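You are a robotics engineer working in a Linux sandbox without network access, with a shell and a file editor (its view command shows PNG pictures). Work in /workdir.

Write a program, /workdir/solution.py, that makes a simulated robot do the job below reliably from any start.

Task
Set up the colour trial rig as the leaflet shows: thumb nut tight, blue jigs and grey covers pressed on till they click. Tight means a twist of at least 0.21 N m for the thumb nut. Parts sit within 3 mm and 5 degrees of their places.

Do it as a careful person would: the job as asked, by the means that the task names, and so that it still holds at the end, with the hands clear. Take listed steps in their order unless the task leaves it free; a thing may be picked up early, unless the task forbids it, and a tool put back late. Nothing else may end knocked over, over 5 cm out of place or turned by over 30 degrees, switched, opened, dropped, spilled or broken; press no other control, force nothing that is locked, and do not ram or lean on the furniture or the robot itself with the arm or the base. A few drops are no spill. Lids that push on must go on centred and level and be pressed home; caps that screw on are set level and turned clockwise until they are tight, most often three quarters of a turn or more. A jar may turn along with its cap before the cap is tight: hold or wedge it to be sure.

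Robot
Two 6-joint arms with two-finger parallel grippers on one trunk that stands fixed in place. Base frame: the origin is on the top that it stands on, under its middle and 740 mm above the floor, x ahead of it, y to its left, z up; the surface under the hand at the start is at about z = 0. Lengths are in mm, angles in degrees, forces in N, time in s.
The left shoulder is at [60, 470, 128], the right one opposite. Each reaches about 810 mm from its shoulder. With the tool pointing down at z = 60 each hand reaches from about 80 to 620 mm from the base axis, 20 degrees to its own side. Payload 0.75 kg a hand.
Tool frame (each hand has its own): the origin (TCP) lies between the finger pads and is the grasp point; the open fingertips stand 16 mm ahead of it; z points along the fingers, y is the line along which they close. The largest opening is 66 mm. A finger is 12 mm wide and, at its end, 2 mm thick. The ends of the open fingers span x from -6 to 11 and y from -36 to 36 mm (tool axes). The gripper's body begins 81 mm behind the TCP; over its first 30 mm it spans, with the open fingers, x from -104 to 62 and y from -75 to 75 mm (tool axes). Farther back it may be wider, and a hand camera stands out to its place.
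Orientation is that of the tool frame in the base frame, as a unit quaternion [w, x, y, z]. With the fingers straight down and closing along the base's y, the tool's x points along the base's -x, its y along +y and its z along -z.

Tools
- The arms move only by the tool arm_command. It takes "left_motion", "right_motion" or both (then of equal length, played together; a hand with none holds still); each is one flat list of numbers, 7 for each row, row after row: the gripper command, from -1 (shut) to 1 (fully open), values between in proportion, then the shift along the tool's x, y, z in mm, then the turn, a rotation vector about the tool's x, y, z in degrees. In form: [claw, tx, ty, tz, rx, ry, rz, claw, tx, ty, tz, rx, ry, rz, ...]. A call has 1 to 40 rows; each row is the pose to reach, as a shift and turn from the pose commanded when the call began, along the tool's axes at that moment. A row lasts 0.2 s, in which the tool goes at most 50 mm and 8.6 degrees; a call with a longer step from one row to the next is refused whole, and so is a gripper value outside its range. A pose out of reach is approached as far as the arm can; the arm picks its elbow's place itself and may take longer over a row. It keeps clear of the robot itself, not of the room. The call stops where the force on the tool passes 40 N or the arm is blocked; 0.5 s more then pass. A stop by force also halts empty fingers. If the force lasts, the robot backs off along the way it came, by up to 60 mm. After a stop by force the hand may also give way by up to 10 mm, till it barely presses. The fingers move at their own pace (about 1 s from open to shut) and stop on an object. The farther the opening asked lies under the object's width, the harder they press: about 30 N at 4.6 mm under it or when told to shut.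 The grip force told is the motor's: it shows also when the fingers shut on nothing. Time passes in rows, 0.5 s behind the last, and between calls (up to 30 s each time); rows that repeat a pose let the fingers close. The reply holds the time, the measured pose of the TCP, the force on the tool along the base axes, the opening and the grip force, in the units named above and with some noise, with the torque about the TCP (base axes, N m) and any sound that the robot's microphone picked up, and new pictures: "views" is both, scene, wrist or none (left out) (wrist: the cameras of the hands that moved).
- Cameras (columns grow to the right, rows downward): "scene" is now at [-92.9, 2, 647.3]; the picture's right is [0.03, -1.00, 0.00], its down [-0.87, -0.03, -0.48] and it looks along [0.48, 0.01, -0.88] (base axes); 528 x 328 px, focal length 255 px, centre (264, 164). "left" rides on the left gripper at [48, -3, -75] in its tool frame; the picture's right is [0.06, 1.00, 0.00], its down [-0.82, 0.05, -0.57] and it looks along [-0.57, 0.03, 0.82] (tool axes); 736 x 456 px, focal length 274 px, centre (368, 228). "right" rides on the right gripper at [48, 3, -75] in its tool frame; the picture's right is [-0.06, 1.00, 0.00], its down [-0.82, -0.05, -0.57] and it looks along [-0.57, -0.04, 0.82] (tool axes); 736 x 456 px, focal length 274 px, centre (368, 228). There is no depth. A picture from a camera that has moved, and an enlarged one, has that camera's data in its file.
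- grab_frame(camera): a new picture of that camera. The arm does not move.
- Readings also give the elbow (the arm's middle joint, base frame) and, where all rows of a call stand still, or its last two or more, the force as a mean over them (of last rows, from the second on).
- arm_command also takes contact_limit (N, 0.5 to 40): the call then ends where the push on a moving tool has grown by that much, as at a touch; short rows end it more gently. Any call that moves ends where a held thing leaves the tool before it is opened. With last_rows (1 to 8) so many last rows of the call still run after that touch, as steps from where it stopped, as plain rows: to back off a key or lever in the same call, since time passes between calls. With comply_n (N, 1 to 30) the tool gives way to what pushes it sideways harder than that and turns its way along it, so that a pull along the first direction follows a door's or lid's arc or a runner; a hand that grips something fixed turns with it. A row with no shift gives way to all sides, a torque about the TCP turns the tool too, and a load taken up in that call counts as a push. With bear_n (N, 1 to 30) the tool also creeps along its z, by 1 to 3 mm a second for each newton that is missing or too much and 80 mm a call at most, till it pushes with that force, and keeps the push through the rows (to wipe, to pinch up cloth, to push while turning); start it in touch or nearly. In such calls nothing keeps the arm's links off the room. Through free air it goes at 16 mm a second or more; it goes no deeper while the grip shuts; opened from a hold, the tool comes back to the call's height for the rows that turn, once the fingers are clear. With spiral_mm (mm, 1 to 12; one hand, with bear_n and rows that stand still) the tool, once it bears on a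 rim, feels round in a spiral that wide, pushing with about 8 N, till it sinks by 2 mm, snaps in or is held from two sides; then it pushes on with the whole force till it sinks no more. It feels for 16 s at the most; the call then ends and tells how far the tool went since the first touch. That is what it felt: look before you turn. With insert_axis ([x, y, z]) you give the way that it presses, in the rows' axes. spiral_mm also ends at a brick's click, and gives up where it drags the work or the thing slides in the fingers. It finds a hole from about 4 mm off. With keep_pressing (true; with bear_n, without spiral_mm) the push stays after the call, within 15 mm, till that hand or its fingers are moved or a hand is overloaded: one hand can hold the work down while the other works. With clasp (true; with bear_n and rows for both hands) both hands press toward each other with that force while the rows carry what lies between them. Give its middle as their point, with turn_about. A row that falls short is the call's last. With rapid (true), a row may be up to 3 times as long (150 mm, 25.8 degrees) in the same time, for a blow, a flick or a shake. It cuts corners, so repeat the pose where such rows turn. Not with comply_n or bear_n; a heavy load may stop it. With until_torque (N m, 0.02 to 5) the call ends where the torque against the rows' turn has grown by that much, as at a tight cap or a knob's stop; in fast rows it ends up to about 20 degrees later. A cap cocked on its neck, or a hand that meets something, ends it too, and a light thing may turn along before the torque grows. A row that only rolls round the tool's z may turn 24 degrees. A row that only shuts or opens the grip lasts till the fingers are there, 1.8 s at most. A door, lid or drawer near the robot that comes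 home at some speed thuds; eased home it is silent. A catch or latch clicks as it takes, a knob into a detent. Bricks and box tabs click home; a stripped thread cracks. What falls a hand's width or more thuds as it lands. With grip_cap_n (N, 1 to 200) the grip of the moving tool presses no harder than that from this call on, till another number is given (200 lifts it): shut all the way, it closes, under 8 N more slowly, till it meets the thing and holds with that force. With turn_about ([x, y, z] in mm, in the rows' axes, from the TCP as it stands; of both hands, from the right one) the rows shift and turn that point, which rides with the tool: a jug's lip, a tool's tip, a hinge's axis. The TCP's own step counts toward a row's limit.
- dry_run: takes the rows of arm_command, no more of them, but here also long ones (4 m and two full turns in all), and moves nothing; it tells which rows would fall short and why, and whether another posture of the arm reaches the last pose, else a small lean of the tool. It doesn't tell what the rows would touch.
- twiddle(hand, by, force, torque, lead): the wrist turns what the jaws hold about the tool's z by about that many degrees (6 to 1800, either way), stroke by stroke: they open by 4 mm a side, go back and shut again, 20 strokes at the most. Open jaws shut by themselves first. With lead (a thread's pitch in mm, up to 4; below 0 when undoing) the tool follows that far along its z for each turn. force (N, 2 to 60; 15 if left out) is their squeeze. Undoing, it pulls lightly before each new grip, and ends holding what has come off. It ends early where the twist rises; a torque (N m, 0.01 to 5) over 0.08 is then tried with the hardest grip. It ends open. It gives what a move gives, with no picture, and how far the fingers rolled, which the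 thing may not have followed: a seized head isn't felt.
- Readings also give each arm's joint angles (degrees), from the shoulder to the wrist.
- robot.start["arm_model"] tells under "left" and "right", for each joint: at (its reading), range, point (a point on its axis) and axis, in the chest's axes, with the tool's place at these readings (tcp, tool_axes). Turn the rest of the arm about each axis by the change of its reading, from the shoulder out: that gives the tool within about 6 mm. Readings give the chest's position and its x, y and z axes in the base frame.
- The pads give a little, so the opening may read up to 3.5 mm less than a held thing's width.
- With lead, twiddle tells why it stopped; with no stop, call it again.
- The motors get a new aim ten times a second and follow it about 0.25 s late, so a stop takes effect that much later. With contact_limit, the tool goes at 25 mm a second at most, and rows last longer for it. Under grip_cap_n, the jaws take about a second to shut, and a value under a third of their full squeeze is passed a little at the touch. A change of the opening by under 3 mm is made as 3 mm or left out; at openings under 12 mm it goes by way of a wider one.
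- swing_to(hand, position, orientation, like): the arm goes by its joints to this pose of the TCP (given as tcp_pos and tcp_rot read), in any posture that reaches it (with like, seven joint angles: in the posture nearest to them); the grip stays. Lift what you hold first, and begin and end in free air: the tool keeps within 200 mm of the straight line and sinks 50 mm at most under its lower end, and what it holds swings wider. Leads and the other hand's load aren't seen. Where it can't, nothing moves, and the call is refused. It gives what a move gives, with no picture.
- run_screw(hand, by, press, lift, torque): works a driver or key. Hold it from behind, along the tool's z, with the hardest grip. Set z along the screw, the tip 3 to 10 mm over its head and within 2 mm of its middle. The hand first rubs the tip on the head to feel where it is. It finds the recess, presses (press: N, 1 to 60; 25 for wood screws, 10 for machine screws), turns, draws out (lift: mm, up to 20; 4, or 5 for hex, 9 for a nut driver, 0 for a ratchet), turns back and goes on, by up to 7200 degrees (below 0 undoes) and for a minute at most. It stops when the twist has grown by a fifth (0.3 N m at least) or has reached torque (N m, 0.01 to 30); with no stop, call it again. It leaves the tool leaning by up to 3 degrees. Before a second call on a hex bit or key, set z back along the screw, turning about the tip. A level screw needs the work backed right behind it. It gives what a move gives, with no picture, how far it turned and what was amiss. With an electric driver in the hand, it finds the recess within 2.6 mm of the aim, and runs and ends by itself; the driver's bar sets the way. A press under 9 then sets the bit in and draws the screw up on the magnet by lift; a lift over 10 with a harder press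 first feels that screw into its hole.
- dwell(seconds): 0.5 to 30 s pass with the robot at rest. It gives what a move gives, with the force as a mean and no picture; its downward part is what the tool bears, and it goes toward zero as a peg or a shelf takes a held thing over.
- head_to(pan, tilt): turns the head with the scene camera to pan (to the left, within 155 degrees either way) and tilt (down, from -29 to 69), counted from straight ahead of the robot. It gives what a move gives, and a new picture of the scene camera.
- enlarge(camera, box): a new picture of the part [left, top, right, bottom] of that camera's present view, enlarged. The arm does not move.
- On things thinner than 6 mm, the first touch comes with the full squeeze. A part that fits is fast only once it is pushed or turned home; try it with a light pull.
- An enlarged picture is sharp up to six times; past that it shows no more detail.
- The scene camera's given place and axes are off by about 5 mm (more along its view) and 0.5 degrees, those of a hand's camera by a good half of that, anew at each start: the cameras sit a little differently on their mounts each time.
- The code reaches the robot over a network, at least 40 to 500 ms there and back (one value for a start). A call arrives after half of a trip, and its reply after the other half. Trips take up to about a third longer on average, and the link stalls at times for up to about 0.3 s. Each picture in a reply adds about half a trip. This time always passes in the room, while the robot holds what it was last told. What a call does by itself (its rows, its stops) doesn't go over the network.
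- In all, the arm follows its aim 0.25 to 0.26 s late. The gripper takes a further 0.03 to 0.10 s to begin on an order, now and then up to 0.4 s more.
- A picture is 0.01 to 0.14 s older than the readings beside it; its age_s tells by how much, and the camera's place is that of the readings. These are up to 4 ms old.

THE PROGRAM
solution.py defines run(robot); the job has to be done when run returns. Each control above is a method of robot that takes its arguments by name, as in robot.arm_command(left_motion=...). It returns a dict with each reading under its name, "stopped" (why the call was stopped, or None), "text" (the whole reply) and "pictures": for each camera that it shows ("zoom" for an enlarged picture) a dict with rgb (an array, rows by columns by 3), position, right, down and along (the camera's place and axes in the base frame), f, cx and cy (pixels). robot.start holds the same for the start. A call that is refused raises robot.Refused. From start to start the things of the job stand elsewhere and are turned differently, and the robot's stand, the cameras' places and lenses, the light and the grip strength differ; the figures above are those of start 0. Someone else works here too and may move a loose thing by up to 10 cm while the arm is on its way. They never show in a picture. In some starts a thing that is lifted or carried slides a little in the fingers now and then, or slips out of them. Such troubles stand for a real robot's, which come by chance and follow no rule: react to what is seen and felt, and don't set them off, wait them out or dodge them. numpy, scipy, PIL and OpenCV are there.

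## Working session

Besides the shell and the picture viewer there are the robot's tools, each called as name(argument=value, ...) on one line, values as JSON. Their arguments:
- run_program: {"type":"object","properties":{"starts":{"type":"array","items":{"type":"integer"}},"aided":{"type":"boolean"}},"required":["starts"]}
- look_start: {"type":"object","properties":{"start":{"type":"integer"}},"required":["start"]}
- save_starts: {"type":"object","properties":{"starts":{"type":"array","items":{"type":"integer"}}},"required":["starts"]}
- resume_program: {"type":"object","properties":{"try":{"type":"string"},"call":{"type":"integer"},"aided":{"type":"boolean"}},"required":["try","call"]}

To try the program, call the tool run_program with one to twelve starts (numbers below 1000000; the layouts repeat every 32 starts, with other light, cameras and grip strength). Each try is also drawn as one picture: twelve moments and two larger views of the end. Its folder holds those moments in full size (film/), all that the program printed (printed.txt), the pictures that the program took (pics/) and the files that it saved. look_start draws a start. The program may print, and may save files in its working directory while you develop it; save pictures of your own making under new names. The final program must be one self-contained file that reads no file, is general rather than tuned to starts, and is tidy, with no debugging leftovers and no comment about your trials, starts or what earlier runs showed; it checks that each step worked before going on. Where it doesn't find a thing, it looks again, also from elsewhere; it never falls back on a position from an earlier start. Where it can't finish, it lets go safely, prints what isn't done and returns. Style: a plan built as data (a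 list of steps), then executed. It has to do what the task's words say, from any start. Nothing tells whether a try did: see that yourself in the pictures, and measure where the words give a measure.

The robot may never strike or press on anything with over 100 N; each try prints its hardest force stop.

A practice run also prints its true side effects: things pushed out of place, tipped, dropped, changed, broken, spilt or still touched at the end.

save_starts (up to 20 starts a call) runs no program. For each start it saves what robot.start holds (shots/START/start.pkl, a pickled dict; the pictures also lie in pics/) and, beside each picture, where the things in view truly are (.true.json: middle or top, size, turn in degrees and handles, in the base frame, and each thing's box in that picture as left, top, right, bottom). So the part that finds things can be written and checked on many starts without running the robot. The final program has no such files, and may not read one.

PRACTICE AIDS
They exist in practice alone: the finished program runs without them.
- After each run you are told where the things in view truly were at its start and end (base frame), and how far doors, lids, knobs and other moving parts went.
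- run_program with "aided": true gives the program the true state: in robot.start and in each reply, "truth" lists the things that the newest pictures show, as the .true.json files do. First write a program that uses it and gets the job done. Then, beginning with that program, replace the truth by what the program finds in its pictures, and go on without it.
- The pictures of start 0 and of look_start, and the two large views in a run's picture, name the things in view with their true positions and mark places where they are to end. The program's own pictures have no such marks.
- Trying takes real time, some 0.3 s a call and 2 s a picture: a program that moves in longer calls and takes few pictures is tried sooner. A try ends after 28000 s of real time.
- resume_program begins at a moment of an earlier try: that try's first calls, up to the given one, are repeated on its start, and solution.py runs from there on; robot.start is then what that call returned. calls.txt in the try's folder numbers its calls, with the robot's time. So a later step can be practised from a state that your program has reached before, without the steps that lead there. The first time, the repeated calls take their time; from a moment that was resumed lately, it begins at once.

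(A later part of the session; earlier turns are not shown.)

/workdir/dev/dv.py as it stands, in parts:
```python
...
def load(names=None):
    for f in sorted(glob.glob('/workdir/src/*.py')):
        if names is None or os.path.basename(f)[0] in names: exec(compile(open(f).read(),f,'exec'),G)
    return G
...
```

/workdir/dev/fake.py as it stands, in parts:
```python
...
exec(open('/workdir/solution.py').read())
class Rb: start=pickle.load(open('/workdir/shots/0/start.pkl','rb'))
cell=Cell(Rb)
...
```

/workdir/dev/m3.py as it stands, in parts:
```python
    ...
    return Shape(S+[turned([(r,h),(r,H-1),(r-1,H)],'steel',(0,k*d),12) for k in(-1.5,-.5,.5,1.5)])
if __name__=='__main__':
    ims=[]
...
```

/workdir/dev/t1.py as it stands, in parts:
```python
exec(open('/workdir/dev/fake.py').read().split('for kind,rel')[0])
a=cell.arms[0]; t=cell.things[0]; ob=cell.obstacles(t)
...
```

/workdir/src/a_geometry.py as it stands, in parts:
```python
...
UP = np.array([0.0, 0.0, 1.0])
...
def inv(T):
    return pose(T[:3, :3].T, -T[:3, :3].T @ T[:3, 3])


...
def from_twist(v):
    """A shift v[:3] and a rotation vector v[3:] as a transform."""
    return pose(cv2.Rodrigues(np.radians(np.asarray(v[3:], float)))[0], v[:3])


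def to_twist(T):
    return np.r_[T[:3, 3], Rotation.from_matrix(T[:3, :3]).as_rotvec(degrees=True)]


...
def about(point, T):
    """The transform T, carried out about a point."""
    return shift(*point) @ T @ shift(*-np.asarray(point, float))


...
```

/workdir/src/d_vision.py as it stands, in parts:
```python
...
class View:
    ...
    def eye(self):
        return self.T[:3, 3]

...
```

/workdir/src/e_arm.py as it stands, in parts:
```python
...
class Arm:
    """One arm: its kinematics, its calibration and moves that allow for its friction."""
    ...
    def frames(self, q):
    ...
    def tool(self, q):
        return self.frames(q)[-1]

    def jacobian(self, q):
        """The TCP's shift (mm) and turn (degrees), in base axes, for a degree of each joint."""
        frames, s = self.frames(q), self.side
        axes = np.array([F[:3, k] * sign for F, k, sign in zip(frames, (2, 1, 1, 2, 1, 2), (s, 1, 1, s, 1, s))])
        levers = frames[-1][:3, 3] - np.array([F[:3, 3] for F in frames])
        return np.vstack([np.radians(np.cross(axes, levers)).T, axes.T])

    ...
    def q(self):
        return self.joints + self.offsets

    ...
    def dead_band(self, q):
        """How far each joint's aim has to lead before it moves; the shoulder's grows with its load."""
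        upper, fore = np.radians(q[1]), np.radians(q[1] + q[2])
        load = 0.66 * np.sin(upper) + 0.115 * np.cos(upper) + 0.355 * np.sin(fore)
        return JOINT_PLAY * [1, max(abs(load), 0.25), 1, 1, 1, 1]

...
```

run_program(starts=[0], aided=true)

```text
start 0: the program ran to its end; ended at 203 s after 92 calls; force stops 0; side effects: none; picture: runs/019_start0/film.png
truly, at the start (base frame, mm): drive wheel middle [228.0, 205.0, 12.0], turned -20.0 degrees; spray shield middle [435.0, 223.0, 10.0], turned -2.0 degrees; wheel spindle middle [300.0, 390.0, 41.0], turned 118.0 degrees; drip cone middle [469.0, -65.0, 10.0], turned -49.0 degrees; wheel spindle middle [138.0, 262.0, 41.0], turned -170.0 degrees; drip cone middle [160.0, -61.0, 10.0], turned 20.0 degrees; wheel spindle middle [109.0, 98.0, 41.0], turned -74.0 degrees; drip cone middle [350.0, -211.0, 10.0], turned 166.0 degrees; wheel spindle middle [614.0, 316.0, 41.0], turned 70.0 degrees; drip cone middle [183.0, 88.0, 10.0], turned -50.0 degrees; thumb nut middle [212.0, 21.0, 8.0], turned 163.0 degrees; trial jig middle [504.0, 87.0, 8.0], turned -43.0 degrees; primed cover middle [259.0, -108.0, 12.0], turned -170.0 degrees; trial jig middle [513.0, -449.0, 8.0], turned 133.0 degrees; primed cover middle [308.0, -461.0, 12.0], turned 0.0 degrees; trial jig middle [109.0, -179.0, 8.0], turned 68.0 degrees
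truly, at the end (base frame, mm): drive wheel middle [338.0, 20.0, 42.0], turned -28.0 degrees; spray shield middle [435.0, 223.0, 10.0], turned -2.0 degrees; wheel spindle middle [296.0, -22.0, 71.0], turned 72.0 degrees; drip cone middle [469.0, -65.0, 10.0], turned -49.0 degrees; wheel spindle middle [220.0, 263.0, 14.0], turned -2.0 degrees; drip cone middle [160.0, -61.0, 10.0], turned 20.0 degrees; wheel spindle middle [109.0, 98.0, 41.0], turned -74.0 degrees; drip cone middle [350.0, -211.0, 10.0], turned 166.0 degrees; wheel spindle middle [614.0, 316.0, 41.0], turned 70.0 degrees; drip cone middle [183.0, 88.0, 10.0], turned -50.0 degrees; thumb nut middle [212.0, 21.0, 8.0], turned 163.0 degrees; trial jig middle [504.0, 87.0, 8.0], turned -43.0 degrees; primed cover middle [259.0, -108.0, 12.0], turned -170.0 degrees; trial jig middle [513.0, -449.0, 8.0], turned 133.0 degrees; primed cover middle [308.0, -461.0, 12.0], turned 0.0 degrees; trial jig middle [109.0, -179.0, 8.0], turned 68.0 degrees
drive wheel [ 0.4 -0.1  0.3  1.   0.4  0. ]
wheel spindle [-0.1 -0.  -0.8  0.2 -0.4  0. ]
Traceback (most recent call last):
  File "solution.py", line 1240, in run
    for x,y in PINS[::-1]: place(cell,SPINDLE,shift(x,y,30),[22]); snapshot(cell,'spindle')
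                           ~~~~~^^^^^^^^^^^^^^^^^^^^^^^^^^^^^^^^^
  File "solution.py", line 1229, in place
    take(cell,t,pick); P=thread_on(cell,put,catches); say(' at',to_twist(inv(P)@put.arm.pose@put.arm.load.grip).round(1))
                         ~~~~~~~~~^^^^^^^^^^^^^^^^^^
  File "solution.py", line 1123, in thread_on
    cell.travel(arm, put.loaded)
    ~~~~~~~~~~~^^^^^^^^^^^^^^^^^
  File "solution.py", line 1030, in travel
    raise Trouble("the %s arm was stopped on its way" % arm.name)
<run_path>.Trouble: the left arm was stopped on its way
```

```bash
cd /workdir && grep -v refit runs/019_start0/trace.txt | cut -c1-330 | awk 'NR<=12 || NR>=21'
```

```text
[1]   l n=14 to [200. 520. 300.] err [-1.3  0.2 -2. ] 0.6deg F [ 2. -0.  3.] w 66.0 
[2]   r n=22 to [ 200. -520.  300.] err [-1.5 -2.5 -3.1] 1.1deg F [3. 0. 4.] w 66.0 
[3]   r n=23 to [320.6 -39.4 181.8] err [ 1.6  1.1 -6.7] 0.8deg F [-5. -7. -2.] w 66.0 
[5]   r n=10 to [299.5 -80.8 152.6] err [-0.2  0.3 -0.5] 0.5deg F [ 5.  4. -0.] w 66.0 
[7]   r n=15 to [394.6 -82.4 143.9] err [-0.2  2.2 -2. ] 0.5deg F [0. 0. 2.] w 66.0 
[9]   r n=7 to [428.5 -47.  148.7] err [ 0.5 -0.1 -2.5] 0.3deg F [-10.  -7.  -1.] w 66.0 
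[11]   r n=23 to [241.3   7.  161. ] err [-1.   0.7  3.4] 0.6deg F [0. 0. 2.] w 66.0 
[13]   r n=36 to [263.7 -17.7 170.4] err [-0.1 -0.2 -0.6] 0.3deg F [ 1.  7. -1.] w 66.0 
[15]   r n=7 to [307.9  40.5 189.8] err [-0.2  1.1 -2.3] 0.5deg F [ -4. -12.  -4.] w 66.0 
[17]   r n=15 to [377.1 -64.3 164.1] err [-0.2 -0.3 -1.6] 0.3deg F [ 6.  6. -0.] w 66.0 
[19]   r n=7 to [414.8 -33.6 164.1] err [-0.  -0.2 -1. ] 0.3deg F [-9. -6. -3.] w 66.0 
[20] [ 0.85  0.3  -0.13 -3.64  1.29 -1.8 ] [ 0.66  1.56 -0.24] (337.0 17.6 0.2 | tilt 0.1 yaw -0.3)
[36]   l n=7 to [238.6  27.7 160.4] err [-0.5 -1.2  3. ] 1.0deg F [ 1. -9.  1.] w 66.0 
[38]   l n=23 to [425.7  81.8 148.2] err [ 0.9  0.4 -2.9] 0.6deg F [ 1. -2.  2.] w 66.0 
[39] [ 1.36  0.4  -0.48 -3.47 -1.1  -0.94] [-1.18 -3.05 -0.34] (338.6 18.9 0.3 | tilt 0.1 yaw -0.5)
[39] == state cal cpu 10
[39] PLACE drive wheel left cost 0.8 lean 0 38 38 [ 57.  -2. 120.  -0.  62.   7.] [58. 38. 47.  0. 95. -2.]
[40]   l n=27 to [229.4 203.3  90.8] err [-0.8 -0.9  3.2] 0.5deg F [ 1. -1.  3.] w 38.0 
[42]   l n=3 to [231.5 202.8  78.9] err [0.3 0.2 0.3] 0.2deg F [0. 0. 3.] w 38.0 
[43]   l n=6 to [231.6 202.8  38.9] err [ 0.5 -1.3  0.6] 0.3deg F [1. 0. 3.] w 38.0 
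[44]   l n=4 to [231.6 202.8  30.9] err [ 0.1 -0.6  0.3] 0.1deg F [ 1. -2.  3.] w 38.0 
[45]   open 0.0 -> 22.5  30N moved [-0.7  0.3 -0.7]
[46]  grip 0.96 n=227 change [0.3 0.1 0.5 0.1 0.2 0. ]
[47]   l n=4 to [231.  202.5  45.5] err [-1.5  1.2 -2.1] 0.4deg F [-0.  0. -5.] w 22.5 
[48]   l n=16 to [339.8  16.9 151.1] err [ 0.5 -0.4 -6.8] 1.0deg F [-8. 11. -5.] w 22.5 
[49]  grip 0.96 n=226 change [ 0.1 -0.  -0.   0.1 -0.4 -0. ]
[49]  drift [ 0.14  0.01 -0.13 -0.11 -0.06 -0.01]
[50]   l n=4 to [339.7  17.3 129.5] err [-0.4 -0.5 -0.3] 0.4deg F [  8. -13.   1.] w 22.5 
[51]  grip 0.96 n=226 change [ 0. -0.  0.  0. -0.  0.]
[51]  drift [-0.02  0.05 -0.28 -0.01  0.02  0.02]
[52]   l n=1 to [339.7  17.3 129.4] err [ 0.5  0.4 -0.5] 0.4deg F [  8. -13.   2.] w 22.5 
[53]   l n=1 to [339.7  17.3 125.4] err [-0.9  0.5 -2.7] 0.2deg F [-4.  4. -0.] w 22.5 
[54]   l n=1 to [339.7  17.3 125.4] err [ 0.2  0.2 -0.7] 0.6deg F [-7. 11. -4.] w 22.5 
[55]   l n=6 to [339.7  17.3 114.4] err [ 0.3 -0.2  1.7] 0.2deg F [  8. -11.   1.] w 22.5 
[56]   l n=8 to [339.7  17.3  88.4] err [ 0.3 -0.9  0.5] 0.2deg F [ 1. -1.  2.] w 22.5 
[57]   l n=6 to [339.7  17.3  77.4] err [ 0.7 -0.6  0.8] 0.4deg F [ 2. -2.  2.] w 22.5 
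[58]   l n=6 to [339.7  17.3  59.4] err [ 0.3 -0.7  0.7] 0.3deg F [ 2. -3.  7.] w 22.5 
[58]  at [ 0.9 -0.  -0.3  0.1 -0.2  0.2]
[59]   open 38.0 -> 38.5  0N moved [-0.5  0.  -1.7]
[60]   l n=8 to [339.8  16.5 118.3] err [-0.5  0.2  1.5] 0.2deg F [ 0.  1. -3.] w 38.5 
[61] == state wheel cpu 11
[61] PLACE wheel spindle left cost 0.9 lean 10 32 32 [ 18. -23. 138.  -1.  54.   4.] [64. 33. 63. -1. 74.  4.]
[62]   l n=17 to [290.9 392.4 101.2] err [ 0.6 -0.8  1.9] 1.2deg F [-0.  1.  3.] w 32.5 
[64]   l n=3 to [296.4 391.3  89.4] err [-0.4 -1.   0.1] 0.2deg F [ 0. -0.  3.] w 32.5 
[65]   l n=6 to [303.1 389.4  50. ] err [ 0.3 -0.1  0.2] 0.5deg F [0. 0. 2.] w 32.5 
[66]   l n=4 to [304.5 389.1  42.1] err [ 0.  -0.7 -0.8] 0.5deg F [-0.  0.  2.] w 32.5 
[67]   open 0.0 -> 16.5  30N moved [ 0.1  0.2 -0.1]
[68]  grip 0.96 n=174 change [ 0.4  0.1  0.8  0.2 -0.6  0. ]
[69]   l n=4 to [304.6 388.5  56.2] err [-1.2  0.5 -2. ] 0.3deg F [ 1. -0. -6.] w 16.5 
[70]   l n=23 to [296.4 -24.1 117.4] err [ 0.9  0.9 -6.1] 1.0deg F [ 1. -1.  2.] w 16.5 
[71]  grip 0.91 n=176 change [-0.1 -0.   0.4 -0.   0.2 -0. ]
[71]  drift [ 0.03 -0.46  0.27 -0.1   0.02 -0.2 ]
[72]   l n=4 to [296.4 -24.3 100.6] err [ 0.5 -0.2  0.6] 0.2deg F [ 1. -2.  2.] w 16.5 
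[73]  grip 0.91 n=176 change [-0.  0. -0.  0.  0. -0.]
[73]  drift [ 0.11 -0.54  0.36 -0.18  0.04 -0.16]
[74]   l n=1 to [296.5 -24.3 100.8] err [-0.2  0.5 -1.7] 0.4deg F [  6. -10.  -3.] w 16.5 
[75]   l n=1 to [296.5 -24.3  96.8] err [-0.3  0.6 -1.6] 0.1deg F [ 2. -2.  1.] w 16.5 
[76]   l n=1 to [296.5 -24.3  96.8] err [-0.4  0.2 -2.2] 0.5deg F [-4.  9. -2.] w 16.5 
[77]   l n=1 to [296.5 -24.3  96.8] err [ 1.1 -0.2 -0.9] 0.4deg F [  6. -12.   0.] w 16.5 
[78]   l n=1 to [296.5 -24.3  96.8] err [ 0.3 -0.5 -0.1] 0.2deg F [  7. -12.   0.] w 16.5 
[79]   l n=6 to [296.5 -24.3  85.8] err [-0.1  0.3 -0.4] 0.4deg F [0. 0. 2.] w 16.5 
[80]   l n=5 to [296.5 -24.3  70.8] err [ 0.  -0.2  0.6] 0.4deg F [-0.  0.  6.] w 16.5 
[80]  at [ 0.2 -0.  -0.4  0.  -0.  -0.4]
[81]   open 32.0 -> 31.5  0N moved [-0.4  0.8 -3.7]
[82]   l n=8 to [291.5 -14.7 126.8] err [-0.5  1.2  0.2] 0.2deg F [-0.  0. -4.] w 31.5 
[83] == state spindle cpu 13
[83] PLACE wheel spindle left cost 0.0 lean 0 32 32 [ 69. -20. 136.   0.  65.  -6.] [60. 24. 77.  0. 79. -1.]
[84]   l n=15 to [138.6 259.9 101.3] err [ 1.5 -1.3  2.4] 1.4deg F [1. 1. 3.] w 31.5 
[86]   l n=3 to [141.4 260.   89.5] err [-0.4 -0.  -0.2] 0.4deg F [ 0. -2.  4.] w 31.5 
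[87]   l n=6 to [141.5 260.   49.5] err [ 0.7 -0.8  0.5] 0.1deg F [ 0. -2.  3.] w 31.5 
[88]   l n=4 to [141.5 260.   41.5] err [ 0.3 -0.9  0.1] 0.2deg F [ 0. -1.  3.] w 31.5 
[89]   open 0.0 -> 16.8  30N moved [ 0.1  0.3 -0.4]
[90]  grip 0.95 n=157 change [-0.8  0.2  0.3  0.1  0.2  0. ]
[91]   l n=4 to [141.9 259.3  56.2] err [-1.3  2.2 -2.5] 0.5deg F [ 2. -1. -5.] w 16.8 
[92]    !! arm_command stopped in row 6 (left hand): the held thing left the tool; the commanded pose is now the measured one {'stopped in row 6 (left hand)': 'the held thing left the tool; the commanded pose is now the measured one'} 
[92]   l n=17 to [297.8  59.7 116.7] err [-153.6  196.8   28.3] 13.9deg F [ 0.  0. -0.] w 0.0 STOP
```

View /workdir/runs/019_start0/film.png

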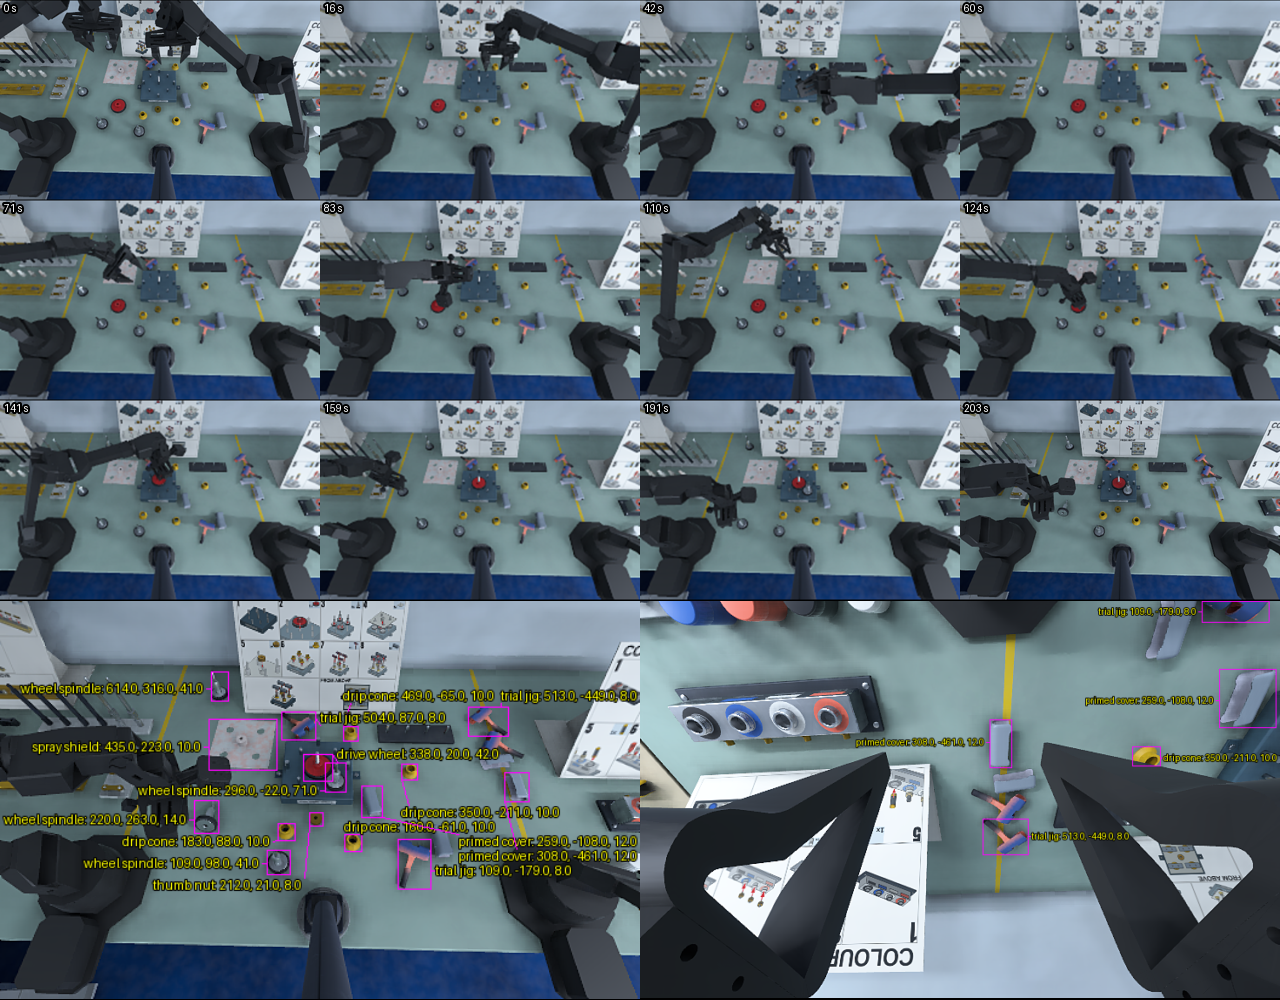

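```bash
cd /workdir && cat > dev/kf.py <<'E'
import sys; sys.path.insert(0,'/workdir/dev')
from dv import *; globals().update(load('abcde'))
from scipy.optimize import minimize
np.set_printoptions(precision=2,suppress=True,linewidth=190)
class Rb: start=pickle.load(open('/workdir/shots/0/start.pkl','rb'))
A={n:Arm(Rb,n) for n in('left','right')}
def basis(a,q):
    F=a.frames(q); s=a.side; up,fo=np.radians(q[1]),np.radians(q[1]+q[2]); T=F[-1]
    ax=np.array([f[:3,k]*g for f,k,g in zip(F,(2,1,1,2,1,2),(s,1,1,s,1,s))])
    tz=ax@np.cross(T[:3,2],-UP); tx=ax@np.cross(T[:3,0],-UP)
    B=[]
    for j,vals in ((1,[np.sin(up),np.cos(up),np.sin(fo),tz[1]]),(2,[np.sin(fo),tz[2]]),(3,[tz[3],tx[3]]),(4,[tz[4],tx[4]]),(5,[tx[5]])):
        for v in vals: b=np.zeros(6); b[j]=v; B.append(b)
    return np.array(B).T
def prep(files):
    seqs=[]
    for f in files:
        M=pickle.load(open(f,'rb'))
        for n,a in A.items():
            seq=[]
            for m in M:
                if m['arm']==n: seq.append(dict(m,T=a.tool(m['j']),J=a.jacobian(m['j']),B=basis(a,m['j']),db=a.dead_band(m['j'])))
            if seq: seqs.append((a,seq))
    return seqs
def replay(seqs,pm=.3,pd=.12,ps=3,n0=.05,n1=.08,sb=1.0,x0=None,sd=.1,show=False,s0=(.05,.3,.3,.1,.1,.1)):
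    ll=0; errs=[]; X=[]
    for a,seq in seqs:
        C=a.tool(seq[0]['j0']); nb=seq[0]['B'].shape[1]; x=np.zeros(6+nb+6) if x0 is None else x0.copy()
        P=np.diag(np.r_[5,5,5,1.5,1.5,1.5,s0,[sb]*nb,[sd]*6]**2)
        for m in seq:
            C=C@m['step']; L=np.eye(6); L[:3,3:]=np.radians(np.cross(np.eye(3),m['T'][:3,3]-a.shoulder)).T
            S=np.linalg.inv(L)*np.repeat((pm,pd),3); P[:6,:6]+=S@S.T
            if not m['ok']: C=m['T'].copy(); P[:6]=0; P[:,:6]=0; P[:6,:6]=S@S.T*100; continue
            if 'lead' not in m: continue
            P[6:12,6:12]+=np.diag(np.square(min(m['travel'],60)*np.array([0,1,1,1,1,.3])*ps/1000))
            Ji=np.linalg.inv(m['J']); D=C@inv(m['T']); d=np.r_[C[:3,3]-m['T'][:3,3],to_twist(D)[3:]]
            G=np.c_[np.eye(6),m['B'],np.diag(m['db']*m['lead'])]
            r=-(Ji@d)+G@x+m['db']*m['lead']; H=np.c_[Ji@L,-G]
            R=np.diag((n0+m['db']*np.where(np.abs(m['lead'])==1,n1,.8))**2); Sg=H@P@H.T+R; Si=np.linalg.inv(Sg)
            z=r@Si@r; ll+=.5*(9*np.log(1+z/3)+np.linalg.slogdet(Sg)[1]); K=P@H.T@Si; c=K@r; P=P-K@H@P
            C=about(a.shoulder,from_twist(c[:6]))@C; x+=c[6:]; errs.append(np.r_[m['travel'],(m['J']@r)[:3]])
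        X.append(x)
    E=np.array(errs); far=E[:,0]>10
    if show: print('ll %.0f far'%ll,np.sqrt((E[far,1:]**2).mean(0)),'near',np.sqrt((E[~far,1:]**2).mean(0)),len(E)); print(np.array(X))
    return ll,np.mean(X,0)
if __name__=='__main__':
    seqs=prep(sys.argv[1:])
    replay(seqs,sb=0,sd=0,show=True,s0=(.05,.8,.6,.5,.5,.1)); _,x=replay(seqs,show=True); x[:6]=0
    r=minimize(lambda p:replay(seqs,*np.exp(p),sb=.1,x0=x)[0],np.log([.3,.12,3,.05,.08]),method='Nelder-Mead',options=dict(maxfev=150)); print(np.exp(r.x).round(3)); replay(seqs,*np.exp(r.x),sb=.1,x0=x,show=True)
E
python3 dev/kf.py runs/019_start0/mot.pkl
```

```text
ll -186 far [1.01 0.99 3.57] near [0.67 0.85 1.31] 50
[[ 0.   -0.7  -0.48 -0.09  0.42  0.16  0.    0.    0.    0.    0.    0.    0.    0.    0.    0.    0.    0.    0.    0.    0.    0.    0.  ]
 [ 0.   -0.75  0.02 -0.21 -0.17  0.1   0.    0.    0.    0.    0.    0.    0.    0.    0.    0.    0.    0.    0.    0.    0.    0.    0.  ]]
ll -228 far [0.71 0.9  2.37] near [0.63 0.79 1.29] 50
[[ 0.   -0.15 -0.24 -0.03  0.12  0.04 -1.06  0.07 -0.52 -0.25 -0.33  0.09 -0.41  0.1   0.29  0.21  0.35 -0.01  0.04  0.17 -0.08 -0.04 -0.03]
 [ 0.   -0.2   0.18 -0.24 -0.11  0.05 -0.78 -0.33 -0.39  0.09 -0.31 -0.2  -0.38  0.14  0.37 -0.08 -0.02  0.05  0.07  0.03  0.01 -0.01 -0.01]]
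[0.37 0.12 0.17 0.04 0.  ]
ll -289 far [0.48 0.82 0.73] near [0.56 0.78 1.15] 50
[[ 0.   -0.01 -0.14 -0.07 -0.06  0.02 -0.99 -0.1  -0.48 -0.16 -0.37 -0.07 -0.41  0.11  0.31  0.07  0.27  0.    0.    0.22 -0.09 -0.1  -0.07]
 [ 0.   -0.15 -0.04 -0.02  0.02  0.06 -0.94 -0.14 -0.46 -0.04 -0.33 -0.07 -0.42  0.08  0.3  -0.03  0.11  0.09  0.16  0.14 -0.01 -0.04 -0.01]]
```

```bash
cd /workdir && ls -la . src dev && wc -l src/*.py dev/*.py
```

```text
.:
total 92
drwxr-xr-x  8 agent agent  4096 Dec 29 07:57 .
drwxr-xr-x 22 root  root   4096 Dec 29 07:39 ..
drwxr-xr-x  2 agent agent  4096 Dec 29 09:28 dev
drwxr-xr-x  2 agent agent  4096 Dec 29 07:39 pics
drwxr-xr-x 35 agent agent  4096 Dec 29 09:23 runs
drwxr-xr-x 40 agent agent  4096 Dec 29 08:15 shots
-rw-r--r--  1 agent agent 58769 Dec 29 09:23 solution.py
drwxr-xr-x  2 agent agent  4096 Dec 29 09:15 src
drwxr-xr-x  3 agent agent  4096 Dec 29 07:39 start0

dev:
total 112
drwxr-xr-x 2 agent agent 4096 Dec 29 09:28 .
drwxr-xr-x 8 agent agent 4096 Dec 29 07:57 ..
-rw-r--r-- 1 agent agent  438 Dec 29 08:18 build.py
-rw-r--r-- 1 agent agent 2578 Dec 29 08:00 cal1.py
-rw-r--r-- 1 agent agent 1275 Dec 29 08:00 cal2.py
-rw-r--r-- 1 agent agent 2846 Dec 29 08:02 cal3.py
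-rw-r--r-- 1 agent agent 1439 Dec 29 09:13 cal4.py
-rw-r--r-- 1 agent agent 1786 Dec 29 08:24 dv.py
-rw-r--r-- 1 agent agent 1342 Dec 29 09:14 fake.py
-rw-r--r-- 1 agent agent 1006 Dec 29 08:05 fing.py
-rw-r--r-- 1 agent agent 2041 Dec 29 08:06 fing2.py
-rw-r--r-- 1 agent agent 1368 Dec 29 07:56 gridhand.py
-rw-r--r-- 1 agent agent 4521 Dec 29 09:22 harness.py
-rw-r--r-- 1 agent agent 3005 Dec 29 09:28 kf.py
-rw-r--r-- 1 agent agent 3782 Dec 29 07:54 lib0.py
-rw-r--r-- 1 agent agent 2522 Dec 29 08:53 m1.py
-rw-r--r-- 1 agent agent 2426 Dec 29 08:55 m2.py
-rw-r--r-- 1 agent agent 3458 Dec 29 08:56 m3.py
-rw-r--r-- 1 agent agent  955 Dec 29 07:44 mont.py
-rw-r--r-- 1 agent agent 1926 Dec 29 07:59 shapefit.py
-rw-r--r-- 1 agent agent 1129 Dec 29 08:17 stiff.py
-rw-r--r-- 1 agent agent 1857 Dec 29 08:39 sv.py
-rw-r--r-- 1 agent agent  394 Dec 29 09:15 t1.py
-rw-r--r-- 1 agent agent  795 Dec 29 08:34 x_fric.py
-rw-r--r-- 1 agent agent 3363 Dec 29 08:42 x_orbit.py
-rw-r--r-- 1 agent agent  868 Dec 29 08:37 x_survey.py
-rw-r--r-- 1 agent agent 2733 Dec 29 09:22 x_t1.py

src:
total 76
drwxr-xr-x 2 agent agent  4096 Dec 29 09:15 .
drwxr-xr-x 8 agent agent  4096 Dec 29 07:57 ..
-rw-r--r-- 1 agent agent  2077 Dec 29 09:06 a_geometry.py
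-rw-r--r-- 1 agent agent  4578 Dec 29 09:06 b_shapes.py
-rw-r--r-- 1 agent agent  6361 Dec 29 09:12 c_parts.py
-rw-r--r-- 1 agent agent  8784 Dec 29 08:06 d_vision.py
-rw-r--r-- 1 agent agent 10049 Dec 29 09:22 e_arm.py
-rw-r--r-- 1 agent agent  4092 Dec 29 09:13 f_calibration.py
-rw-r--r-- 1 agent agent  8147 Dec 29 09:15 g_planning.py
-rw-r--r-- 1 agent agent  4754 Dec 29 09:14 i_cell.py
-rw-r--r-- 1 agent agent  2660 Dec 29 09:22 j_skills.py
    93 src/a_geometry.py
   104 src/b_shapes.py
   117 src/c_parts.py
   183 src/d_vision.py
   210 src/e_arm.py
    86 src/f_calibration.py
   183 src/g_planning.py
    95 src/i_cell.py
    70 src/j_skills.py
     7 dev/build.py
    43 dev/cal1.py
    20 dev/cal2.py
    52 dev/cal3.py
    20 dev/cal4.py
    33 dev/dv.py
    16 dev/fake.py
    20 dev/fing.py
    30 dev/fing2.py
    23 dev/gridhand.py
    65 dev/harness.py
    49 dev/kf.py
    70 dev/lib0.py
    36 dev/m1.py
    39 dev/m2.py
    46 dev/m3.py
    17 dev/mont.py
    30 dev/shapefit.py
    23 dev/stiff.py
    26 dev/sv.py
     7 dev/t1.py
    14 dev/x_fric.py
    50 dev/x_orbit.py
    16 dev/x_survey.py
    30 dev/x_t1.py
  1923 total
```

```bash
cd /workdir && cat src/a_geometry.py src/b_shapes.py src/c_parts.py
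```

```text
import functools
import itertools

import cv2
import numpy as np
from scipy import ndimage
from scipy.spatial import ConvexHull, cKDTree
from scipy.spatial.transform import Rotation

# --------------------------------------------------------------------------
# Rigid transforms (4 x 4, mm and degrees)
# --------------------------------------------------------------------------

UP = np.array([0.0, 0.0, 1.0])


def pose(R=None, p=(0, 0, 0)):
    T = np.eye(4)
    if R is not None:
        T[:3, :3] = R
    T[:3, 3] = p
    return T


def shift(x=0.0, y=0.0, z=0.0):
    return pose(None, (x, y, z))


def _turn(degrees, i, j):
    c, s = np.cos(np.radians(degrees)), np.sin(np.radians(degrees))
    T = np.eye(4)
    T[i, i], T[i, j], T[j, i], T[j, j] = c, -s, s, c
    return T


def rx(degrees):
    return _turn(degrees, 1, 2)


def ry(degrees):
    return _turn(degrees, 2, 0)


def rz(degrees):
    return _turn(degrees, 0, 1)


def inv(T):
    return pose(T[:3, :3].T, -T[:3, :3].T @ T[:3, 3])


def apply(T, points):
    return np.asarray(points, float) @ T[:3, :3].T + T[:3, 3]


def from_twist(v):
    """A shift v[:3] and a rotation vector v[3:] as a transform."""
    return pose(cv2.Rodrigues(np.radians(np.asarray(v[3:], float)))[0], v[:3])


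def to_twist(T):
    return np.r_[T[:3, 3], Rotation.from_matrix(T[:3, :3]).as_rotvec(degrees=True)]


def unit(v):
    v = np.asarray(v, float)
    return v / np.maximum(np.linalg.norm(v, axis=-1, keepdims=True), 1e-9)


def wrap(degrees, period=360.0):
    return (degrees + period / 2) % period - period / 2


def heading(v):
    return float(np.degrees(np.arctan2(v[1], v[0])))


def angle_between(a, b):
    return float(np.degrees(np.arccos(np.clip(unit(a) @ unit(b), -1, 1))))


def swing(a, b):
    """The smallest rotation that takes direction a to direction b."""
    return from_twist(np.r_[0, 0, 0, unit(np.cross(a, b)) * angle_between(a, b)])


def about(point, T):
    """The transform T, carried out about a point."""
    return shift(*point) @ T @ shift(*-np.asarray(point, float))


DOWN = ry(180)

# --------------------------------------------------------------------------
# Shapes: unions of convex solids, with the curves that show on them
# --------------------------------------------------------------------------


class Solid:
    """A convex body. Its tag names its material."""

    def __init__(self, points, tag):
        hull = ConvexHull(points)
        self.points = np.asarray(points, float)[hull.vertices]
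        self.planes = np.unique(np.round(hull.equations, 5), axis=0)
        self.facets, self.normals = hull.points[hull.simplices], hull.equations[:, :3]
        self.low, self.high = self.points.min(0), self.points.max(0)
        self.centre = (self.low + self.high) / 2
        self.radius = np.linalg.norm(self.points - self.centre, axis=1).max()
        self.tag = tag

    def gap(self, points, reach):
        """How far the nearest of the points lies outside the body (reach at the most)."""
        near = points[np.all((points > self.low - reach) & (points < self.high + reach), axis=1)]
        return (near @ self.planes[:, :3].T + self.planes[:, 3]).max(1).min(initial=reach)

    def surface(self, spacing):
        """Points spread over the body's faces, with their normals."""
        samples = []
        for facet, normal in zip(self.facets, self.normals):
            n = int(np.linalg.norm(facet - np.roll(facet, 1, 0), axis=1).max() / spacing * 1.5) + 1
            a, b = np.triu_indices(n + 1)
            samples.append(np.c_[np.c_[a, b - a, n - b] @ facet / n, np.tile(normal, (len(a), 1))])
        samples = np.random.default_rng(0).permutation(np.vstack(samples))
        return samples[np.unique(np.floor(samples[:, :3] / spacing), axis=0, return_index=True)[1]]

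    def entry(self, eye, rays):
        """How far along each unit ray the body begins (inf where it is missed)."""
        out = np.full(len(rays), np.inf)
        to_centre = self.centre - eye
        near = to_centre @ to_centre - (rays @ to_centre) ** 2 < self.radius ** 2
        if near.any():
            slope = rays[near] @ self.planes[:, :3].T
            slope[np.abs(slope) < 1e-9] = 1e-9
            t = -(self.planes[:, :3] @ eye + self.planes[:, 3]) / slope
            first = np.where(slope < 0, t, 0).max(1)
            last = np.where(slope > 0, t, np.inf).min(1)
            out[near] = np.where(first < last, first, np.inf)
        return out


class Shape:
    def __init__(self, solids, curves=(), spacing=3.0):
        self.solids, self.curves, self.spacing = list(solids), list(curves), spacing
        self.points = np.vstack([s.points for s in self.solids] + self.curves)
        self.centre = (self.points.min(0) + self.points.max(0)) / 2
        self.radius = np.linalg.norm(self.points - self.centre, axis=1).max()

    def cloud(self):
        return np.vstack([s.surface(self.spacing)[:, :3] for s in self.solids])

    def entry(self, T, eye, rays):
        """Distance to the shape at pose T along world rays, and the solid that is met."""
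        eye, rays = apply(inv(T), eye), rays @ T[:3, :3]
        t = np.array([s.entry(eye, rays) for s in self.solids] + [np.full(len(rays), np.inf)])
        return t.min(0), t.argmin(0)


def joined(members):
    """One shape from (shape, pose) pairs."""
    return Shape([Solid(apply(T, s.points), s.tag) for shape, T in members for s in shape.solids],
                 [apply(T, curve) for shape, T in members for curve in shape.curves])


def ring(radius, z, at=(0, 0), n=32):
    a = np.arange(n) * 2 * np.pi / n
    return np.c_[at[0] + radius * np.cos(a), at[1] + radius * np.sin(a), np.full(n, float(z))]


def turned(profile, tag, at=(0, 0), n=32):
    """A convex body of revolution from (radius, height) pairs."""
    return Solid(np.vstack([ring(r, z, at, n) for r, z in profile]), tag)


def corners(x, y, z):
    return np.array([(a, b, c) for a in x for b in y for c in z], float)


def box(x, y, z, tag):
    return Solid(corners(x, y, z), tag)


def circle(radius, z, at=(0, 0), n=32):
    return ring(radius, z, at, n)[np.r_[:n, 0]]


def bevelled(x, y, height, bevel, tag):
    a, b, inner = x - bevel, y - bevel, (bevel, height - bevel)
    return Solid(np.vstack([corners((-x, x), (-b, b), inner), corners((-a, a), (-y, y), inner),
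                            corners((-a, a), (-b, b), (0, height))]), tag)


def arch(x, radius, z):
    """A half circle across y that bulges upward from height z."""
    a = np.radians(np.arange(0, 181, 18))
    return np.c_[np.full(len(a), float(x)), radius * np.cos(a), z + radius * np.sin(a)]
# --------------------------------------------------------------------------
# The hand and the things of the job
# --------------------------------------------------------------------------

FINGERTIP, PAD_MIDDLE = 16.3, 2.2
PINS = [(a * 42.43, b * 42.43) for a in (1, -1) for b in (1, -1)]
BOTH = (1, -1)


def finger_points(opening):
    sections = [((-2.3, 7.6), (0, 1.8), FINGERTIP), ((-11, 12.6), (0, 12.4), -8),
                ((-21, 19), (4, 26), -35), ((-27, 26), (8, 32), -75)]
    points = np.vstack([corners(x, y, [z]) for x, y, z in sections]) + (0, opening / 2, 0)
    return points, points * (1, -1, 1)


FINGER = Solid(finger_points(0)[0], "hand")
PALM = Shape([box((-28, 28), (-75, 75), (-100, -75), "hand"), box((20, 62), (-22, 22), (-105, -66), "hand"),
              box((-104, -20), (-23, 23), (-128, -83), "hand"), box((-42, 42), (-42, 42), (-235, -100), "hand")])


def base_shape():
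    posts = [(72, 0), (-72, 0), (0, 72), (0, -72)]
    solids = [bevelled(84.8, 84.8, 30, 2.6, "base"), turned([(5, 30), (5, 55)], "steel", n=16),
              turned([(4, 55), (4, 91), (3, 92)], "steel", n=16)]
    solids += [box((-11.8, 11.8), (side * 84.8, side * 107), (0, 3.7), "base") for side in BOTH]
    solids += [turned([(3.7, 30), (3.7, 51), (2.7, 52)], "steel", at, 16) for at in PINS]
    solids += [turned([(5, 30), (5, 55)], "steel", at, 16) for at in posts]
    return Shape(solids, [circle(5, 55, at, 16) for at in posts], 5)


def rack_shape():
    pins = [turned([(3.3, 10), (3.3, 34), (2.3, 35)], "steel", (0, 52 * k), 12) for k in (-1.5, -0.5, 0.5, 1.5)]
    return Shape([bevelled(30, 99.5, 10, 2, "black")] + pins, spacing=4)


def tyre(radius):
    return turned([(radius - 1.4, 0), (radius, 1.4), (radius, 10.5), (radius - 1.4, 11.9)], "black")


def spindle_shape():
    return Shape([tyre(24), turned([(19.9, 11.9), (19.9, 12)], "steel"),
                  turned([(9, 12), (9, 48), (6.3, 50.7)], "steel", n=24),
                  turned([(3.4, 50.7), (3.4, 80), (2.4, 81)], "steel", n=16)])


def jig_shape():
    """The stem runs along z and the head along x; the head's long wall is on the +y side."""
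    neck = [corners((-4.8, 4.8), (-3, 3), [40.6]), corners((-6, 6), (5.9, 8.9), [63.2]),
            corners((-7.7, 7.7), (6, 10), [67.3])]
    wall = [corners((-26.6, 26.6), (8, 10), [67.3]), corners((-32.8, 32.8), (8, 9.2), (69.8, 81)),
            corners((-28.6, 28.6), (8, 10), (69.8, 90.2))]
    solids = [turned([(6.15, 0), (6.15, 40.6)], "stem", n=16), Solid(np.vstack(neck[:2]), "jig"),
              Solid(np.vstack(neck[1:]), "jig"), Solid(np.vstack(wall), "jig")]
    for side in BOTH:
        barrel = [arch(8, 10, 90), arch(28.6, 10, 90), arch(32.9, 7.9, 90),
                  corners((8, 28.6), (-10, 10), [81]), corners([32.8], (-9, 9), [81])]
        solids.append(Solid(np.vstack(barrel) * (side, 1, 1), "jig"))
    return Shape(solids)


def cover_shape():
    """Standing on its four feet, with its length along x."""
    crown = [arch(side * x, radius, 18.7) for side in BOTH for x, radius in ((31, 12.6), (34, 11.8), (35.7, 10.5))]
    wall = np.vstack([corners((-31, 31), (10.8, 12.6), (2.9, 18.7)), corners((-35.7, 35.7), (9.6, 11.4), (2.9, 18.7))])
    foot = np.vstack([corners((20.5, 31), (10.8, 12.6), (2.9, 5)), corners((26, 32.4), (10.8, 12.6), [0]),
                      corners([35.7], (9.6, 11.4), (3, 5))])
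    return Shape([Solid(np.vstack(crown), "cover")] + [Solid(wall * (1, side, 1), "cover") for side in BOTH]
                 + [Solid(foot * (end, side, 1), "cover") for end in BOTH for side in BOTH])


class Grasp:
    """A tool pose in a thing's frame: a point of the thing lies between the pads, depth behind their tips."""

    def __init__(self, point, turn, depth, width, cost=0.0, middle=PAD_MIDDLE):
        self.T = shift(*point) @ turn @ DOWN @ shift(-middle, 0, depth - FINGERTIP)
        self.width, self.cost = width, cost


def from_above(height, depth, width, yaws=(0,), leans=(0, 10, -10, 20, -20, 30, -30, -40)):
    return [Grasp((0, 0, height), rz(yaw) @ ry(lean), depth - abs(lean) / 20, width, abs(lean) / 12)
            for yaw in yaws for lean in leans]


class Kind:
    """rests are its poses on a table; turns are the yaws that leave it looking the same."""

    def __init__(self, name, shape, count, grasps=(), rests=(np.eye(4),), turns=range(0, 360, 15)):
        self.name, self.shape, self.count = name, shape, count
        self.grasps, self.rests, self.turns = grasps, rests, turns
        self.round = len(turns) > 4


BASE = Kind("base", base_shape(), 1, turns=(0, 180))
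RACK = Kind("rack", rack_shape(), 1, turns=(0, 180))
LEAFLET = Kind("leaflet", Shape([Solid(np.vstack([corners((0, 190), (-210, 210), [0]),
                                                  corners([150], (-210, 210), [260])]), "white")], spacing=10),
               1, turns=(0,))
WHEEL = Kind("drive wheel", Shape([tyre(35.6), turned([(30.9, 11.9), (30.9, 12)], "red"),
                                   turned([(12, 12), (12, 24.1)], "red")], [circle(5.4, 24.1)]),
             1, from_above(19.5, 5, 24))
SPINDLE = Kind("wheel spindle", spindle_shape(), 4, from_above(35, 10, 18))
SHIELD = Kind("spray shield", Shape([box((-80, 80), (-80, 80), (0, 2.3), "white"),
                                     turned([(13.9, 2.3), (13.9, 18.6)], "white")],
                                    [circle(4.6, 18.6)] + [circle(10.5, 2.3, at) for at in PINS], 4),
              1, from_above(11.5, 6.5, 27.8, range(0, 90, 15)), turns=(0, 90, 180, 270))
NUT = Kind("thumb nut", Shape([turned([(14.8, 0), (14.8, 15.2)], "brass")], [circle(4.4, 15.2), circle(14.7, 15.2)]),
           1, from_above(8.5, 5.5, 29.6))
CONE = Kind("drip cone", Shape([turned([(18.9, 0), (18.9, 2), (13, 9)], "yellow"),
                                turned([(13, 9), (13, 20)], "yellow")], [circle(9.5, 20)]),
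            4, from_above(15.5, 5, 26))
JIG = Kind("trial jig", jig_shape(), 4,
           [Grasp((0, 0, at), rz(yaw) @ ry(-lean), 3.5, 12.3, abs(lean - 50) / 10 + abs(at - 29) / 6)
            for at in (29, 34, 22) for lean in (50, 56, 63, 70) for yaw in (90, -90)],
           [shift(0, 50, 6.3) @ rx(87.4), shift(0, -50, 6.3) @ rx(-86.8)], (0,))
COVER = Kind("primed cover", cover_shape(), 4, from_above(19, 6, 25.2),
             [shift(0, 15.6, 12.6) @ rx(90), np.eye(4)], (0, 180))
```

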